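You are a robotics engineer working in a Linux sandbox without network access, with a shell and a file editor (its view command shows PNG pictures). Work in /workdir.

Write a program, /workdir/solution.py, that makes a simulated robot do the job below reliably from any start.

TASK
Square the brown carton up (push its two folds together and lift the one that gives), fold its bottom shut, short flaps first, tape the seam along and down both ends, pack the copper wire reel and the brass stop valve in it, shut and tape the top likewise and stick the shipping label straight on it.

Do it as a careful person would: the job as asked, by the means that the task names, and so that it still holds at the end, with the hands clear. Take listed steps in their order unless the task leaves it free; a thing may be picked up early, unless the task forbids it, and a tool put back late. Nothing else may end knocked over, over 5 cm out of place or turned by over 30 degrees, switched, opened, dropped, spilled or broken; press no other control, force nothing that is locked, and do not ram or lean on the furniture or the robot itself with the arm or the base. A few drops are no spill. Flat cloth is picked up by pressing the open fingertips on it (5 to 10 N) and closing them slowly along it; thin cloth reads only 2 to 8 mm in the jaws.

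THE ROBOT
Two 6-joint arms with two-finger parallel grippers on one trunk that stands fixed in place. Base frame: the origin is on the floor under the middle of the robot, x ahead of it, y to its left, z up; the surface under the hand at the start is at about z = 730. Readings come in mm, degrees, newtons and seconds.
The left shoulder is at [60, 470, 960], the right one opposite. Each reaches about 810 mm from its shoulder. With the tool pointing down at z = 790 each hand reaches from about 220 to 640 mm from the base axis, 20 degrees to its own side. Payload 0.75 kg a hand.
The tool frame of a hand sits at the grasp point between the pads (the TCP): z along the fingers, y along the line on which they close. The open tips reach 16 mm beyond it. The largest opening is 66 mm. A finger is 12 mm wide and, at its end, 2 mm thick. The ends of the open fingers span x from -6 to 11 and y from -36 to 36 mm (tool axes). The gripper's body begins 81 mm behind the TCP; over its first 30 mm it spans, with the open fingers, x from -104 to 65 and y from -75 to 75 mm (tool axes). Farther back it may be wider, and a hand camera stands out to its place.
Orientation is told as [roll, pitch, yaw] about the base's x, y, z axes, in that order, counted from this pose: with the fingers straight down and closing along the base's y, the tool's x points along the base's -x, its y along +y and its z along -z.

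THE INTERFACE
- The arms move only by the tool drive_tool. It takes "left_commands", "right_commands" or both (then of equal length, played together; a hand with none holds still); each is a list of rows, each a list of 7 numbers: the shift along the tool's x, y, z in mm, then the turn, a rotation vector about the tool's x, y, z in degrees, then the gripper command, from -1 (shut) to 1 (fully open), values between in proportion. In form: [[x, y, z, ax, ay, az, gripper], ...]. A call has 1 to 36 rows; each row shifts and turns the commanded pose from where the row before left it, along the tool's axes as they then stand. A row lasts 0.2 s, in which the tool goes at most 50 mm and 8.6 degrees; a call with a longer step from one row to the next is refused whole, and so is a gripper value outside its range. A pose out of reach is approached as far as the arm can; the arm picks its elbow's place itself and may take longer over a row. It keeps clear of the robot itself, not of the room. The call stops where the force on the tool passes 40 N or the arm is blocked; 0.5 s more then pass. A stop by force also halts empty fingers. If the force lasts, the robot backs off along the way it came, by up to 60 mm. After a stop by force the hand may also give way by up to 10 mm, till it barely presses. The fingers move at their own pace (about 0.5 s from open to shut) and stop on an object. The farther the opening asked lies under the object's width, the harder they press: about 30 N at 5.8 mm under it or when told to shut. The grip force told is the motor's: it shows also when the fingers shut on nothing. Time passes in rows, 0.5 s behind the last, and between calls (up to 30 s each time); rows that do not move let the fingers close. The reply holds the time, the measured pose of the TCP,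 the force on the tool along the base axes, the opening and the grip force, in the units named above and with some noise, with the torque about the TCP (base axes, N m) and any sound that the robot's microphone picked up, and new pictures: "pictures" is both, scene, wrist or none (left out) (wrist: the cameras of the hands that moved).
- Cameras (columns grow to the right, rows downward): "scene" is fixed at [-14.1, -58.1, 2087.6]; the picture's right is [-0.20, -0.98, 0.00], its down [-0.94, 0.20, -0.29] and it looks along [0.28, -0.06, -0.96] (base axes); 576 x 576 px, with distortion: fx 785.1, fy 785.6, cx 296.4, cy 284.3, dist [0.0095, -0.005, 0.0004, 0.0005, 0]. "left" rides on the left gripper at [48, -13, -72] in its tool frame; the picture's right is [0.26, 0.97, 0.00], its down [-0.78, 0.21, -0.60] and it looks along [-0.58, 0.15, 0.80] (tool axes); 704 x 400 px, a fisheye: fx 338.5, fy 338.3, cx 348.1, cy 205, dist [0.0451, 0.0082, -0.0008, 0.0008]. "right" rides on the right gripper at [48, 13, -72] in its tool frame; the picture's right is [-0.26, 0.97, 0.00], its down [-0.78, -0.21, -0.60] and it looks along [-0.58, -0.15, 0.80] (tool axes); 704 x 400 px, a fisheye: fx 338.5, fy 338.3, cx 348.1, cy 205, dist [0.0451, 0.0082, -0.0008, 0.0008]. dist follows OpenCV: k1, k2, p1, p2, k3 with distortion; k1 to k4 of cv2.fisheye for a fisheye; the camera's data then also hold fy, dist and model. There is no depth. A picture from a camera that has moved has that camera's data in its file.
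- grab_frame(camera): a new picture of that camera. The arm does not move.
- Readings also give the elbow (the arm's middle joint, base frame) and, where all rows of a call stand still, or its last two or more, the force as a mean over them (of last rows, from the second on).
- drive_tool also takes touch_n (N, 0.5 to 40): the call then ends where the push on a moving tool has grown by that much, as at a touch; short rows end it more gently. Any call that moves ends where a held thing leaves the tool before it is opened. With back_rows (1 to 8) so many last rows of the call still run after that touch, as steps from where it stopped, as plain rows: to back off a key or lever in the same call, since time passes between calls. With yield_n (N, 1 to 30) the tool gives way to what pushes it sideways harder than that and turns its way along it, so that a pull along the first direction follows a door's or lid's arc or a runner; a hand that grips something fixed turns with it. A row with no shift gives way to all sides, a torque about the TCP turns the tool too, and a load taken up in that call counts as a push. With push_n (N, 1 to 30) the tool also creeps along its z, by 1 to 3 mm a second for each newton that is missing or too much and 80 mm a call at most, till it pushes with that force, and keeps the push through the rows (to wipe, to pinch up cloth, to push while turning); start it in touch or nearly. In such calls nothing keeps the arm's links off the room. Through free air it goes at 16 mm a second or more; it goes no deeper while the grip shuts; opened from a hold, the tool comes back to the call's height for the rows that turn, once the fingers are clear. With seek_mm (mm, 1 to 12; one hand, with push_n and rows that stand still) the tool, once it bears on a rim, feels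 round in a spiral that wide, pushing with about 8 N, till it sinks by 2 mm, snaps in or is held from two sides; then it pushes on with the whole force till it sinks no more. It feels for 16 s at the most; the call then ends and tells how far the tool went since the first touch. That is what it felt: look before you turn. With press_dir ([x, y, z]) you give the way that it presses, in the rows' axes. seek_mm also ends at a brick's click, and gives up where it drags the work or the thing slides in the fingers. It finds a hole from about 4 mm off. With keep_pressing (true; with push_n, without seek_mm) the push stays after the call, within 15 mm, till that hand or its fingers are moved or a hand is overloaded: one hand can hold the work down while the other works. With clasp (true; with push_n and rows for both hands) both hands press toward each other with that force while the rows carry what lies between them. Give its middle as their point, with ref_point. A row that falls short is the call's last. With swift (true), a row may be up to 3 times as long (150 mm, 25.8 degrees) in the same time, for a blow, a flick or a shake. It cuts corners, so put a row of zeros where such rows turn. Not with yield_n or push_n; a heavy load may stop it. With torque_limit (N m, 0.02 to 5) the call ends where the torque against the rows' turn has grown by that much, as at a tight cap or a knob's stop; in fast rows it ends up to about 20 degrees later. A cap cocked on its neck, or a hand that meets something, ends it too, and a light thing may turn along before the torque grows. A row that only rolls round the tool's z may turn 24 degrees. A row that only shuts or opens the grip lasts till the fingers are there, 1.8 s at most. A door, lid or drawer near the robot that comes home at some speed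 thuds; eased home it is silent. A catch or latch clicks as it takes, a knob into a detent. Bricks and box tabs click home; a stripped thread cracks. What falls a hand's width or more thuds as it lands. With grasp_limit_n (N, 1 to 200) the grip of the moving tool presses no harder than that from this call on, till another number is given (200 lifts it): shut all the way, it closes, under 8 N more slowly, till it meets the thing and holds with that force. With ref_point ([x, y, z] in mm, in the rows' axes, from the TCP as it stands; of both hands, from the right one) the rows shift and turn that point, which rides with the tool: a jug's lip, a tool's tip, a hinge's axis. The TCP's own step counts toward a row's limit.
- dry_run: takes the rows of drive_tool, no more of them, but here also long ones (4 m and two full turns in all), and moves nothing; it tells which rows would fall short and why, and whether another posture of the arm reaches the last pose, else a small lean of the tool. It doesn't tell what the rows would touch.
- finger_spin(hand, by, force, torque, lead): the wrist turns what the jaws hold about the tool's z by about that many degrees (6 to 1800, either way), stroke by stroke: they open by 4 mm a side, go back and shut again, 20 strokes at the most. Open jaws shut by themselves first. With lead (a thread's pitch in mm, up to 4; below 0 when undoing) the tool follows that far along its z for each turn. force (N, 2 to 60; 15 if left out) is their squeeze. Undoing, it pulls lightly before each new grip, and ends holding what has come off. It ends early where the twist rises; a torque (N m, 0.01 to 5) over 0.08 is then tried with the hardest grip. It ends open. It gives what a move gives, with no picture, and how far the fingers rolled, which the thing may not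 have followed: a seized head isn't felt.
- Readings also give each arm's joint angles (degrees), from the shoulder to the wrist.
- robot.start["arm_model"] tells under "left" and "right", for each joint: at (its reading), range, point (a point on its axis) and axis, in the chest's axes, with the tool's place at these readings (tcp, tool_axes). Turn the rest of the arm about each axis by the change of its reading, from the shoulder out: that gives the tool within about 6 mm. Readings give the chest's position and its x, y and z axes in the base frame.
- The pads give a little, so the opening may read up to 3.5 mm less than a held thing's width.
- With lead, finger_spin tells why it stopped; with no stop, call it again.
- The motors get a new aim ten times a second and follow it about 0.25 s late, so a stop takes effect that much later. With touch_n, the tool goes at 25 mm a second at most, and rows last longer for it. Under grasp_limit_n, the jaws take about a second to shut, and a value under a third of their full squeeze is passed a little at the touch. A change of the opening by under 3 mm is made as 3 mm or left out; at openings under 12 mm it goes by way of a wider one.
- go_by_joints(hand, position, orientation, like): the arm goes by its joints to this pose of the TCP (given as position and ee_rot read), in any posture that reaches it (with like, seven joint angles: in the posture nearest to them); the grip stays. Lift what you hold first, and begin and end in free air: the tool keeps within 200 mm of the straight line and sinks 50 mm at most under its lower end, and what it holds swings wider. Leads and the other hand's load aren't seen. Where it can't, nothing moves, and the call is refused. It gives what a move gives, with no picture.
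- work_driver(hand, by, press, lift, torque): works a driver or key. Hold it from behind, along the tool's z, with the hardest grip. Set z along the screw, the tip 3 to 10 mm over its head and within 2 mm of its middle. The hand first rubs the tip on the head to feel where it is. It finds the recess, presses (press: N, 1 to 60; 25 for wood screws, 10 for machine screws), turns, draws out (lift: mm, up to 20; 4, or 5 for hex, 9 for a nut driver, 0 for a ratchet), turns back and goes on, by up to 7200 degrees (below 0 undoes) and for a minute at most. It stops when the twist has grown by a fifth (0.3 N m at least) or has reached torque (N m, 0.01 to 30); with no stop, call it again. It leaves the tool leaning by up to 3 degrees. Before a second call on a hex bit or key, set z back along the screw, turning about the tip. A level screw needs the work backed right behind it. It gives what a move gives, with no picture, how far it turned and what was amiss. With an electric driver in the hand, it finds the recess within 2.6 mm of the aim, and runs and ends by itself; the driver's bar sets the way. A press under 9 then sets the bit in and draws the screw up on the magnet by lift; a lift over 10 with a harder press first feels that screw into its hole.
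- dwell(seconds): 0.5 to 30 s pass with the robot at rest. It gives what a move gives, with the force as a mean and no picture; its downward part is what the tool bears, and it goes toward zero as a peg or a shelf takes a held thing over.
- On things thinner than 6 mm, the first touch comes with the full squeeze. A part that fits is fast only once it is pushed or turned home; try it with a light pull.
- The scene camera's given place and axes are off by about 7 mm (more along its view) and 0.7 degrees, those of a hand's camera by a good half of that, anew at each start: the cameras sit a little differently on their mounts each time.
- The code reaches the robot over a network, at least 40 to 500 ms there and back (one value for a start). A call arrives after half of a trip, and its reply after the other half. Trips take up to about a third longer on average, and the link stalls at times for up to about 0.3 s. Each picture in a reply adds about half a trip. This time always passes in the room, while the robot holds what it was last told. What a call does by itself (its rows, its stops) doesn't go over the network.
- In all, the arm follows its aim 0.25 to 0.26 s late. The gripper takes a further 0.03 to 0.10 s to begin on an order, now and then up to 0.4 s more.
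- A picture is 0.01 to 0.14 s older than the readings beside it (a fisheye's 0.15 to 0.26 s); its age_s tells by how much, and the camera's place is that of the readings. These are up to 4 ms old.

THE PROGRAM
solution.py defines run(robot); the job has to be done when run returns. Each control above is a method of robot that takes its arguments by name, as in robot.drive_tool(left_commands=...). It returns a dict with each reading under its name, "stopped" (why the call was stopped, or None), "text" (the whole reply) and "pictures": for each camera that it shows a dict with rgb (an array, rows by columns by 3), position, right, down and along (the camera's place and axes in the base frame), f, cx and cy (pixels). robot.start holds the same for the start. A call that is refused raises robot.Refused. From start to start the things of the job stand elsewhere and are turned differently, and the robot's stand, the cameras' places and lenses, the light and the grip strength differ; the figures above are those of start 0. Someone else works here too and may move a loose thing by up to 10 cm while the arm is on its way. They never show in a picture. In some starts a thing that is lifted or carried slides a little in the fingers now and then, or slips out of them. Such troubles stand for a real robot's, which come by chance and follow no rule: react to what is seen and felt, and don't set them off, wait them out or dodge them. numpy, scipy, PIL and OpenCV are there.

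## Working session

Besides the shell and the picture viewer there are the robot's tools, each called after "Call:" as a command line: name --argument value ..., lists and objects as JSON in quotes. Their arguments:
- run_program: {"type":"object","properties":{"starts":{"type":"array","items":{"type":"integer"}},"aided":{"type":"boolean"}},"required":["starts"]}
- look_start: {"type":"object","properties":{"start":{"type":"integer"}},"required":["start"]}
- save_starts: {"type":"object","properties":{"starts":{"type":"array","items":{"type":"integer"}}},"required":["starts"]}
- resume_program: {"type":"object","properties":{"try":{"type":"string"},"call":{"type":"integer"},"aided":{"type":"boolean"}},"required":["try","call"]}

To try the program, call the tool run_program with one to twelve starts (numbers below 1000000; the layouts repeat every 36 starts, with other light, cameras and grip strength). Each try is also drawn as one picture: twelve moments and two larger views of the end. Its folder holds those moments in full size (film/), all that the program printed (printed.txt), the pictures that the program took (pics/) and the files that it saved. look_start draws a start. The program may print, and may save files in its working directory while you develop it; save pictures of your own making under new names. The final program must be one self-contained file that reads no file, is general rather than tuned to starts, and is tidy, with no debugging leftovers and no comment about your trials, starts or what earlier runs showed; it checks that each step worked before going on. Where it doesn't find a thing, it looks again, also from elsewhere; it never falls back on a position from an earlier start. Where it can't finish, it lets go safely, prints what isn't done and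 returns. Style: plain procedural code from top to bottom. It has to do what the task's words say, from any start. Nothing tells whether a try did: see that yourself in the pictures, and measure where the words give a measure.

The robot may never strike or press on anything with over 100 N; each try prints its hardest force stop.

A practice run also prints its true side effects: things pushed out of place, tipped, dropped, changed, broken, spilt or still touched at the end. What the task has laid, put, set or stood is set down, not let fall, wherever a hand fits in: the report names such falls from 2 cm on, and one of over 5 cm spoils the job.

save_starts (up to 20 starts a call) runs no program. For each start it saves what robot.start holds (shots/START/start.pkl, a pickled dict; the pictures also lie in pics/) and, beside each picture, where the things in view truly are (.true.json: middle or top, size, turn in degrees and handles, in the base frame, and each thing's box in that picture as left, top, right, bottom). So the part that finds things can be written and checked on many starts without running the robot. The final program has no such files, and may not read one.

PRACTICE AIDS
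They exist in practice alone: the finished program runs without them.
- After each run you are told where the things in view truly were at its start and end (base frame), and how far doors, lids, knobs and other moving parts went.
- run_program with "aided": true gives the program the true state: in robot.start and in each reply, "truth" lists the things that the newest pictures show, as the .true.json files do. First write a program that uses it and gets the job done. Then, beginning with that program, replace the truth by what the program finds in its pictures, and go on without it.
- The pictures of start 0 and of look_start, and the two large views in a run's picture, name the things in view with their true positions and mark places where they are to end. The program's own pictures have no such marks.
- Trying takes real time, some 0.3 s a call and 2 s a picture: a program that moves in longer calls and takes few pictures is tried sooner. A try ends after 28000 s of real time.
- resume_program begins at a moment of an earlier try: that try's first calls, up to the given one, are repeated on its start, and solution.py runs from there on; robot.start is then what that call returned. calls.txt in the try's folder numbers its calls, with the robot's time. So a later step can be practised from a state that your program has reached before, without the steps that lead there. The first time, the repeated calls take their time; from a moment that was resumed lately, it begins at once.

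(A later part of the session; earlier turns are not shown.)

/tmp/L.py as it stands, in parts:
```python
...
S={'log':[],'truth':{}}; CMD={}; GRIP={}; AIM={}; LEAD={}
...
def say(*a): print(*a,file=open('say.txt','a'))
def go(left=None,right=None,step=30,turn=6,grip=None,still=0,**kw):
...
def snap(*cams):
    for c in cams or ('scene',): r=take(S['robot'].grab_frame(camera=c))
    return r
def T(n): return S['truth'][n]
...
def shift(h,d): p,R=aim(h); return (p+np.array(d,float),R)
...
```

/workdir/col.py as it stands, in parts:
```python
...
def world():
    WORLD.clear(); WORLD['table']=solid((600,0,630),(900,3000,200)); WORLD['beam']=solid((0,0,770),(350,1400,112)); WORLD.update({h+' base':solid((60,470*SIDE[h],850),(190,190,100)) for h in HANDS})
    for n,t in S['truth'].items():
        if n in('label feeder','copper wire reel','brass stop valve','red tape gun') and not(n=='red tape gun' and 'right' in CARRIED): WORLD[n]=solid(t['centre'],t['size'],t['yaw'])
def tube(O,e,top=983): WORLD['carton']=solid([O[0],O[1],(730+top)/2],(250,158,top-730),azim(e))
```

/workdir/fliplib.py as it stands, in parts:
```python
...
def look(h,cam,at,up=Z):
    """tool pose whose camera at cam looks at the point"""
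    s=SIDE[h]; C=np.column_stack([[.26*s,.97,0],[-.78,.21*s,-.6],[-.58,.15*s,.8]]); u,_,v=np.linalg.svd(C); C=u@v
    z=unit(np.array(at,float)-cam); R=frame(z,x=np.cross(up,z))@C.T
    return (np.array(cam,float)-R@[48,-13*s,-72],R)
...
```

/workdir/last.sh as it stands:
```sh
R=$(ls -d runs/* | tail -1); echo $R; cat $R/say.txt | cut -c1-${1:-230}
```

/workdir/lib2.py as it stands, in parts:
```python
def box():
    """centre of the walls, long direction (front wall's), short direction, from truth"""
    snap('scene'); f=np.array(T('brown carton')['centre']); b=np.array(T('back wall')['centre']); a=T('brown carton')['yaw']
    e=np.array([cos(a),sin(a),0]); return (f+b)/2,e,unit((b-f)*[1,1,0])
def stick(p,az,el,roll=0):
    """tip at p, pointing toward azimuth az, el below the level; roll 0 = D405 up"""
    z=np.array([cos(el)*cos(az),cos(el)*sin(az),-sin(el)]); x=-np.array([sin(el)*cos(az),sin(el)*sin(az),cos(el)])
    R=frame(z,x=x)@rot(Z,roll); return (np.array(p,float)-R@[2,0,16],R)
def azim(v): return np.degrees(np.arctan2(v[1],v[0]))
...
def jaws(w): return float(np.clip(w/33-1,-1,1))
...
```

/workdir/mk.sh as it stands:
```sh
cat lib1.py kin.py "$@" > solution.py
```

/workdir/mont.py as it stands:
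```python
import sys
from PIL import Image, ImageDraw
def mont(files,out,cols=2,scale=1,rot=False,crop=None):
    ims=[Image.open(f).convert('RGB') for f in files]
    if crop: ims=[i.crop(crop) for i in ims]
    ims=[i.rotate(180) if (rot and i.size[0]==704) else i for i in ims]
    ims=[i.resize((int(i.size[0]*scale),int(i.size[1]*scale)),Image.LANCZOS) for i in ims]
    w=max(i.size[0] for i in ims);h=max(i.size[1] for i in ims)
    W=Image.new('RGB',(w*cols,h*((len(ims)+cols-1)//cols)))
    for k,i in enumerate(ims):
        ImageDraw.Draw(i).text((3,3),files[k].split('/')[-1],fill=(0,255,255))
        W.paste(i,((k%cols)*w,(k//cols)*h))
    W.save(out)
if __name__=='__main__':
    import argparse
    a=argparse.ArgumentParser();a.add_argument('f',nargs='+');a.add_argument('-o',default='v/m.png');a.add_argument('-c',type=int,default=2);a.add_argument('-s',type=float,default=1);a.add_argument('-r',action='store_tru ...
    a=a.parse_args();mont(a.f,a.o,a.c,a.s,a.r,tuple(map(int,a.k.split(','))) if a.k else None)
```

Call:
resume_program --try "runs/048_start1" --call 186 --aided true

```text
start 1: the program ran to its end; ended at 404 s after 19 calls; force stops 0; side effects: carton label is still touched; picture: runs/051_start1/film.png
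truly, at the start (base frame, mm): brown carton middle [470.0, 20.0, 732.0], turned -90.0 degrees; copper wire reel middle [317.0, 237.0, 749.0], turned 128.0 degrees; brown carton inside top [425.0, 20.0, 808.0], turned -90.0 degrees; brass stop valve middle [433.0, 316.0, 750.0], turned -51.0 degrees; shipping label middle [565.0, 255.0, 805.0], turned -90.0 degrees; brown carton front bottom flap middle [381.0, 20.0, 732.0], turned to 0.0 degrees (shut 90.0, open 0.0); brown carton left bottom flap middle [385.0, 55.0, 738.0], turned to 0.0 degrees (shut 90.0, open 0.0); brown carton back bottom flap middle [381.0, -130.0, 741.0], turned to 0.0 degrees (shut 90.0, open 0.0); brown carton left wall middle [470.0, 55.0, 738.0], turned to 2.0 degrees (shut 90.0, open 0.0); brown carton back wall middle [470.0, -130.0, 741.0], turned to 178.0 degrees (shut 90.0, open 0.0); terminal block middle [407.0, 433.0, 748.0], turned -90.0 degrees; terminal cover middle [531.0, 436.0, 751.0], turned -90.0 degrees; brown carton left top flap middle [555.0, 55.0, 738.0], turned to 0.0 degrees (shut 90.0, open 0.0); brown carton front top flap middle [559.0, 20.0, 732.0], turned to 0.0 degrees (shut 90.0, open 0.0); shaft cap middle [469.0, 475.0, 746.0], turned -90.0 degrees; label feeder middle [591.0, 255.0, 767.0], turned -90.0 degrees
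truly, at the end (base frame, mm): brown carton middle [400.0, -1.0, 856.0], turned -172.0 degrees; copper wire reel middle [317.0, 237.0, 749.0], turned 128.0 degrees; brown carton inside top [410.0, -77.0, 901.0], turned -172.0 degrees; brass stop valve middle [433.0, 316.0, 750.0], turned -51.0 degrees; shipping label middle [440.0, 254.0, 898.0], turned -90.0 degrees; brown carton front bottom flap middle [405.0, -38.0, 907.0], turned to 90.2 degrees (shut 90.0, open 0.0); brown carton left bottom flap middle [483.0, -67.0, 903.0], turned to 89.9 degrees (shut 90.0, open 0.0); brown carton left wall middle [521.0, -62.0, 856.0], turned to 89.6 degrees (shut 90.0, open 0.0); brown carton back bottom flap middle [415.0, -115.0, 907.0], turned to 89.8 degrees (shut 90.0, open 0.0); brown carton right bottom flap middle [337.0, -87.0, 903.0], turned to 89.9 degrees (shut 90.0, open 0.0); brown carton front top flap middle [400.0, -1.0, 768.0], turned to 0.3 degrees (shut 90.0, open 0.0); brown carton back wall middle [420.0, -153.0, 856.0], turned to 90.4 degrees (shut 90.0, open 0.0); brown carton right wall middle [299.0, -92.0, 856.0], turned to 89.6 degrees (shut 90.0, open 0.0); terminal block middle [407.0, 433.0, 748.0], turned -90.0 degrees; label feeder middle [590.0, 255.0, 767.0], turned -90.0 degrees; brown carton right top flap middle [299.0, -91.0, 772.0], turned to -0.0 degrees (shut 90.0, open 0.0)
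truly, parts that move: brown carton front bottom flap turns from 90 (shut) to 0 (open) degrees: 0 at the start, 0 to 90.2 on the way, 90.2 at the end; brown carton left bottom flap turns from 90 (shut) to 0 (open) degrees: 0 at the start, 0 to 89.9 on the way, 89.9 at the end; brown carton back bottom flap turns from 90 (shut) to 0 (open) degrees: 0 at the start, 0 to 89.8 on the way, 89.8 at the end; brown carton left wall turns from 90 (shut) to 0 (open) degrees: 2 at the start, 2 to 89.6 on the way, 89.6 at the end; brown carton back wall turns from 90 (shut) to 0 (open) degrees: 178 at the start, 90.4 to 178 on the way, 90.4 at the end; brown carton left top flap turns from 90 (shut) to 0 (open) degrees: 0 at the start, 0 to 0 on the way, 0 at the end; brown carton front top flap turns from 90 (shut) to 0 (open) degrees: 0 at the start, 0 to 0.3 on the way, 0.3 at the end; brown carton back top flap turns from 90 (shut) to 0 (open) degrees: 0.9 at the start, 0.9 to 0.9 on the way, 0.9 at the end
```

```bash
cd /workdir; sh last.sh 150; P=$(ls -d runs/* | tail -1)/pics; python3 mont.py $(ls $P/*_right.png | tail -7 | sed -n '1p;2p;4p;5p;6p;7p') -r -c 3 -k 150,0,554,400
```

```text
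runs/051_start1
resumed from /workdir/runs/048_start1/log.pkl
#5 386.6  |l [488. 253. 813.] e[-1. -0. -0.] f[-7.6  2.7  5. ] w26   rton[400.  -1. 856.]y-172t90
#6 388.5  |l [508. 253. 807.] e[-2. -0. -2.] f[-5.5  1.7  3.7] w26   rton[400.  -1. 856.]y-172t90
label [565.0, 255.0, 805.0] y-90.0 t0 [76.0, 114.0, 0.0] [804.0, 806.0] w26.0
#8 390.8  |l [508. 253. 807.] e[ 2. -1.  8.] f[-9.3  3.5 11.8] w2   rton[400.  -1. 856.]y-172t90
label [566.0, 255.0, 809.0] y-90.0 t0 [76.0, 114.0, 0.0] [805.0, 812.0] w1.6
#10 392.4  |l [493. 253. 811.] e[5. 2. 9.] f[ 3.2 -0.   4.5] w0   rton[400.  -1. 856.]y-172t90
label [551.0, 258.0, 817.0] y-90.0 t20 [76.0, 114.0, 0.0] [805.0, 829.0] w0.1
#12 394.4  |l [468. 253. 816.] e[-2.  2. -2.] f[-2.   0.7  3.4] w0   rton[400.  -1. 856.]y-172t90
label [521.0, 257.0, 806.0] y-90.0 t15 [76.0, 114.0, 0.0] [797.0, 815.0] w0.0
#14 396.7  |l [433. 253. 823.] e[-2.  0. -1.] f[-2.5  0.7  1.7] w0   rton[400.  -1. 856.]y-172t90
label [487.0, 256.0, 811.0] y-90.0 t4 [76.0, 114.0, 0.0] [802.0, 820.0] w0.0
#16 399.4  |l [393. 253. 836.] e[-1.  2. -2.] f[ 1.4 -0.6  1.7] w0   rton[400.  -1. 856.]y-172t90
label [440.0, 258.0, 802.0] y-90.0 t37 [76.0, 114.0, 0.0] [771.0, 833.0] w0.0
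#18 403.6  |l [393. 253. 931.] e[-2. -1. -1.] f[-6.4  2.9  2.8] w0   rton[400.  -1. 856.]y-172t90
label [440.0, 254.0, 898.0] y-90.0 t36 [76.0, 114.0, 0.0] [866.0, 929.0] w0.0
```

View /workdir/v/m.png

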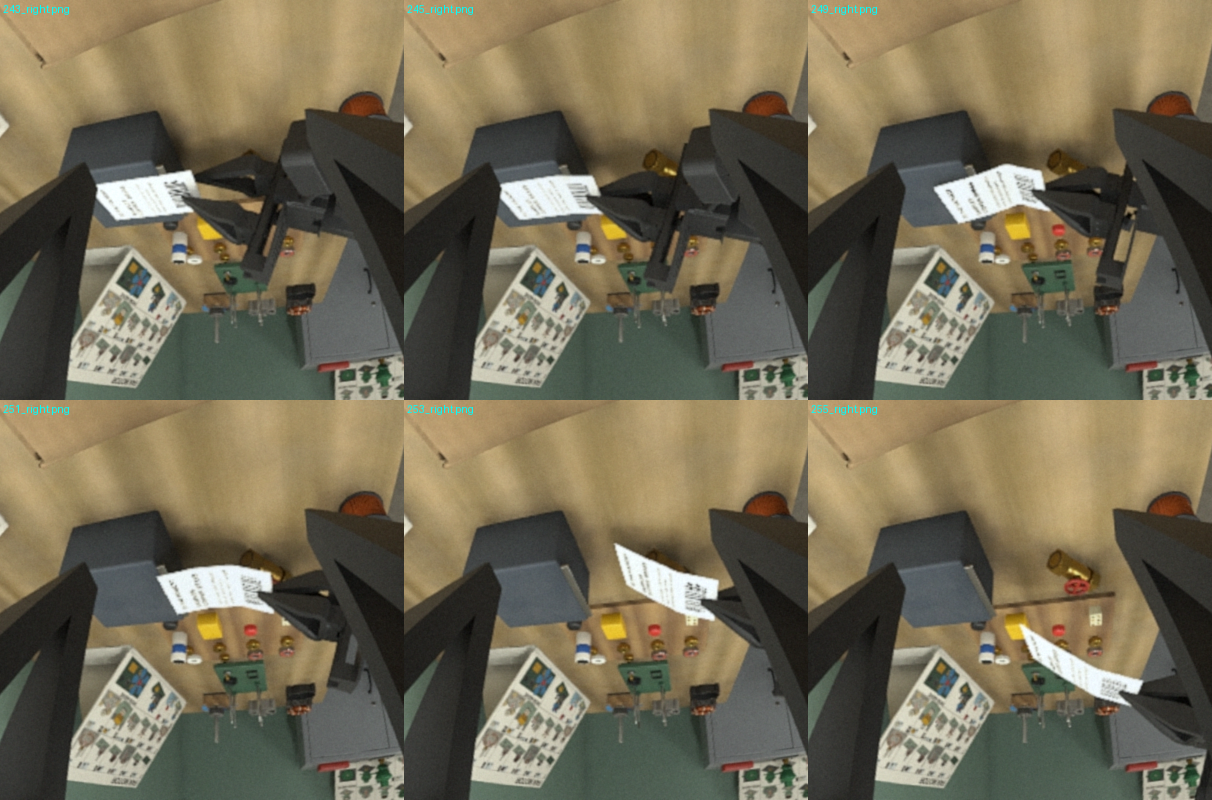

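```bash
cd /workdir
cat > e38.py <<'E'
def lab():
    t=T('shipping label'); d=t['centre']-top; return f"   label {np.array([d@e,d@l,d[2]])} y{t['yaw']+90-azim(e):.0f} t{t['tilt']} {t['foot_top_z']} w{S['r']['left_gripper_width']}"
def main(robot):
    global top,e,l
    O,e,s=box(); world(); tube(O,e,909); AT.clear(); S['quiet']=1
    if e[0]<0: e=-e
    l=np.cross(Z,e); top=O*[1,1,0]+909*Z
    F=top+57*e+33*l; a=azim(e)
    P=lambda d,z,el=22:stick(F+d*e+z*Z,a,el,90)
    go(right=look('right',top+[0,-230,80],top+[0,0,20]),grip={'right':1},left=shift('left',[-40,0,70]))
    go(left=P(-79,85),step=15)
    S['quiet']=0
    for d,z in((-79,66),(-79,56),(-86,42),(-93,26),(-97,12),(-98,5)):
        go(left=P(d,z),step=4);snap('right');say(lab())
    go(left=P(-98,11),grip={'left':jaws(14)},step=2,still=2);snap('right');say(lab())
    for d,z in((-108,10),(-120,10),(-140,12),(-160,40)):
        go(left=P(d,z),step=3);snap('right');say(lab())
    snap('scene')
E
sh mk.sh lib2.py col.py gunlib.py fliplib.py e38.py;python3 fake.py 051_start1 -1; tail -1 runs/051_start1/calls.txt
```

```text
FAKE
23
lines; last:
#24 427.1  |l [289. -63. 955.] e[-1. -2. 28.] f[-0.   0.   1.8] w14   rton[400.  -1. 856.]y-172t90
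   label [ 76. 324. -11.] y-8 t36 [866.0, 929.0] w14.000000000000004
205 403.9 s grab_frame
```

Call:
resume_program --try "runs/051_start1" --call 205 --aided true

```text
start 1: the program ran to its end; ended at 433 s after 26 calls; force stops 0; side effects: none; picture: runs/052_start1/film.png
truly, at the start (base frame, mm): brown carton middle [470.0, 20.0, 732.0], turned -90.0 degrees; copper wire reel middle [317.0, 237.0, 749.0], turned 128.0 degrees; brown carton inside top [425.0, 20.0, 808.0], turned -90.0 degrees; brass stop valve middle [433.0, 316.0, 750.0], turned -51.0 degrees; shipping label middle [565.0, 255.0, 805.0], turned -90.0 degrees; brown carton front bottom flap middle [381.0, 20.0, 732.0], turned to 0.0 degrees (shut 90.0, open 0.0); brown carton left bottom flap middle [385.0, 55.0, 738.0], turned to 0.0 degrees (shut 90.0, open 0.0); brown carton back bottom flap middle [381.0, -130.0, 741.0], turned to 0.0 degrees (shut 90.0, open 0.0); brown carton left wall middle [470.0, 55.0, 738.0], turned to 2.0 degrees (shut 90.0, open 0.0); brown carton back wall middle [470.0, -130.0, 741.0], turned to 178.0 degrees (shut 90.0, open 0.0); terminal block middle [407.0, 433.0, 748.0], turned -90.0 degrees; terminal cover middle [531.0, 436.0, 751.0], turned -90.0 degrees; brown carton left top flap middle [555.0, 55.0, 738.0], turned to 0.0 degrees (shut 90.0, open 0.0); brown carton front top flap middle [559.0, 20.0, 732.0], turned to 0.0 degrees (shut 90.0, open 0.0); shaft cap middle [469.0, 475.0, 746.0], turned -90.0 degrees; label feeder middle [591.0, 255.0, 767.0], turned -90.0 degrees
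truly, at the end (base frame, mm): brown carton middle [371.0, 6.0, 856.0], turned -167.0 degrees; copper wire reel middle [317.0, 237.0, 749.0], turned 128.0 degrees; brown carton inside top [389.0, -69.0, 901.0], turned -167.0 degrees; brass stop valve middle [433.0, 316.0, 750.0], turned -51.0 degrees; shipping label middle [384.0, -36.0, 909.0], turned -76.0 degrees; brown carton right bottom flap middle [317.0, -86.0, 903.0], turned to 89.8 degrees (shut 90.0, open 0.0); brown carton right wall middle [279.0, -94.0, 856.0], turned to 89.6 degrees (shut 90.0, open 0.0); brown carton front bottom flap middle [380.0, -31.0, 907.0], turned to 90.1 degrees (shut 90.0, open 0.0); brown carton back bottom flap middle [397.0, -107.0, 907.0], turned to 89.7 degrees (shut 90.0, open 0.0); brown carton back wall middle [405.0, -144.0, 856.0], turned to 90.4 degrees (shut 90.0, open 0.0); brown carton left bottom flap middle [460.0, -52.0, 903.0], turned to 89.8 degrees (shut 90.0, open 0.0); brown carton right top flap middle [279.0, -94.0, 772.0], turned to -0.0 degrees (shut 90.0, open 0.0); brown carton back top flap middle [405.0, -143.0, 768.0], turned to 0.8 degrees (shut 90.0, open 0.0); brown carton front top flap middle [371.0, 5.0, 768.0], turned to 1.1 degrees (shut 90.0, open 0.0); brown carton left wall middle [497.0, -44.0, 856.0], turned to 89.6 degrees (shut 90.0, open 0.0); red tape gun middle [498.0, -359.0, 759.0], turned 4.0 degrees
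truly, parts that move: brown carton front bottom flap turns from 90 (shut) to 0 (open) degrees: 0 at the start, 0 to 90.2 on the way, 90.1 at the end; brown carton left bottom flap turns from 90 (shut) to 0 (open) degrees: 0 at the start, 0 to 89.9 on the way, 89.8 at the end; brown carton back bottom flap turns from 90 (shut) to 0 (open) degrees: 0 at the start, 0 to 89.8 on the way, 89.7 at the end; brown carton left wall turns from 90 (shut) to 0 (open) degrees: 2 at the start, 2 to 89.6 on the way, 89.6 at the end; brown carton back wall turns from 90 (shut) to 0 (open) degrees: 178 at the start, 90.4 to 178 on the way, 90.4 at the end; brown carton left top flap turns from 90 (shut) to 0 (open) degrees: 0 at the start, 0 to 0 on the way, 0 at the end; brown carton front top flap turns from 90 (shut) to 0 (open) degrees: 0 at the start, 0 to 1.2 on the way, 1.1 at the end; brown carton back top flap turns from 90 (shut) to 0 (open) degrees: 0.9 at the start, 0.6 to 0.9 on the way, 0.8 at the end
```

```bash
cd /workdir; sh last.sh 100; P=$(ls -d runs/* | tail -1)/pics; python3 mont.py $(ls $P/*_right.png | tail -11 | sed -n '1p;4p;6p;7p;9p;11p') -r -c 3 -k 200,60,500,300 -s 1.4
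```

```text
runs/052_start1
resumed from /workdir/runs/051_start1/log.pkl
#4 413.3  |l [369. -51. 981.] e[-1. -1. -1.] f[-0.9  1.7 -0.9] w0   rton[400.  -1. 856.]y-172t90
   label [11. 33. 38.] y0 t37 [915.0, 978.0] w0.0
#6 414.8  |l [369. -51. 971.] e[-1. -0. -2.] f[ 0.   0.1 -1.3] w0   rton[400.  -1. 856.]y-172t90
   label [13. 33. 29.] y0 t33 [909.0, 967.0] w0.0
#8 416.4  |l [362. -52. 957.] e[-1. -1. -2.] f[-0.4  1.1 -1. ] w0   rton[400.  -1. 856.]y-172t90
   label [10. 33. 22.] y0 t24 [909.0, 953.0] w0.0
#10 418.3  |l [355. -53. 941.] e[-0. -1. -3.] f[-0.3  1.1 -0.8] w0   rton[400.  -1. 856.]y-172t90
   label [ 6. 33. 14.] y0 t14 [909.0, 936.0] w0.0
#12 420.0  |l [351. -54. 927.] e[ 2.  0. -1.] f[-0.3  1.7 -0. ] w0   rton[399.   0. 856.]y-172t90
   label [ 4. 34.  7.] y0 t0 [909.0, 924.0] w0.0
#14 421.3  |l [350. -54. 920.] e[2. 1. 5.] f[-0.8  2.5  2.3] w0   rton[399.   0. 856.]y-172t90
   label [ 4. 34.  7.] y0 t0 [909.0, 923.0] w0.0
#16 423.2  |l [350. -54. 926.] e[3. 1. 1.] f[ 1.  -0.4  2. ] w13   rton[399.   0. 857.]y-172t90
   label [ 2. 34.  5.] y0 t1 [909.0, 918.0] w13.3
#18 424.9  |l [340. -55. 925.] e[7. 3. 2.] f[ 2.8 -1.7  1.3] w13   rton[394.   1. 860.]y-172t90
   label [-4. 35.  6.] y0 t0 [913.0, 918.0] w13.1
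#20 426.6  |l [329. -57. 925.] e[8. 4. 2.] f[ 2.3 -0.2  1.3] w13   rton[383.   3. 860.]y-170t90
   label [-13.  39.   6.] y2 t0 [912.0, 918.0] w13.4
#22 428.9  |l [309. -60. 927.] e[7. 4. 2.] f[2.  0.1 1. ] w13   rton[364.   4. 864.]y-167t90
   label [-32.  43.  11.] y5 t3 [916.0, 923.0] w13.4
#24 432.2  |l [289. -63. 955.] e[-1. -0. -2.] f[ 0.4 -0.4 -0.5] w14   rton[371.   6. 856.]y-167t90
   label [-20.  44.   0.] y6 t0 [909.0, 910.0] w14.0
```

View /workdir/v/m.png

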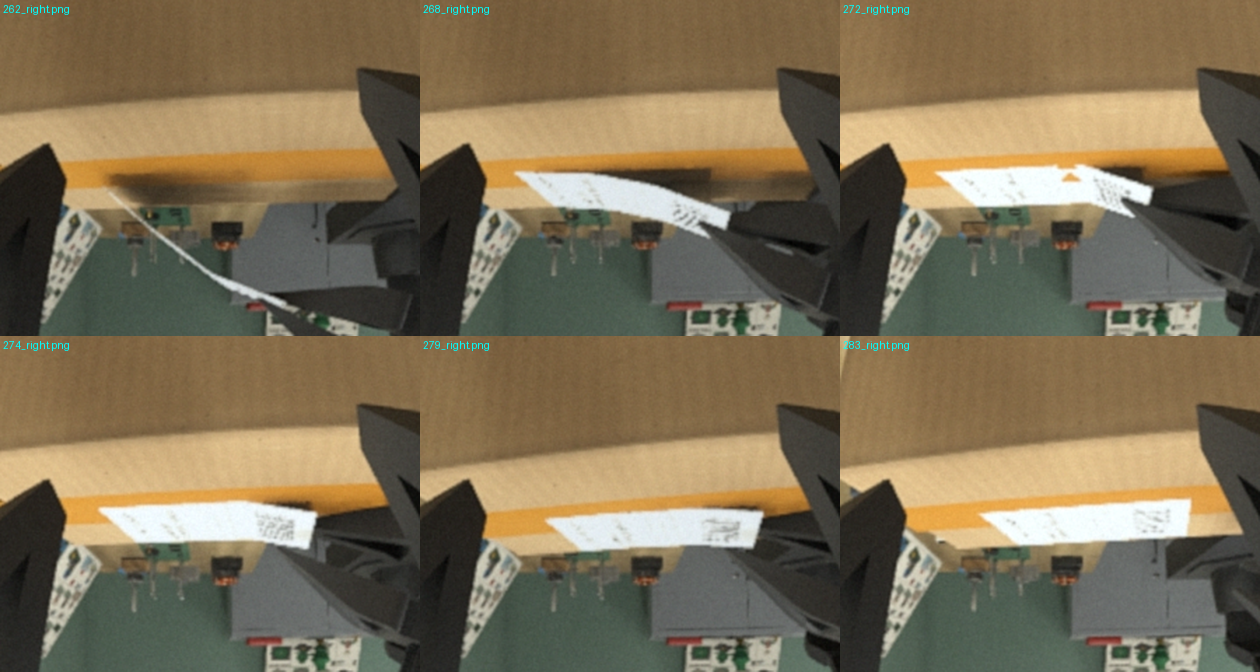

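```bash
cd /workdir && ls
```

```text
cam.py
col.py
dv.py
e10.py
e11.py
e11b.py
e12.py
e13.py
e14.py
e15.py
e16.py
e17.py
e18.py
e19.py
e2.py
e20.py
e21.py
e22.py
e23.py
e24.py
e25.py
e26.py
e27.py
e28.py
e29.py
e3.py
e30.py
e31.py
e32.py
e33.py
e34.py
e35.py
e36.py
e37.py
e38.py
e4.py
e5.py
e6.py
e7.py
e8.py
e9.py
explore1.py
fake.py
fliplib.py
gunlib.py
kfit.py
kin.py
last.sh
lay.py
lib0.py
lib1.py
lib2.py
mk.sh
mont.py
pics
runs
sag.py
sag2.py
sfm.py
shots
solution.py
start0
stiff.py
t.py
truths.py
v
```

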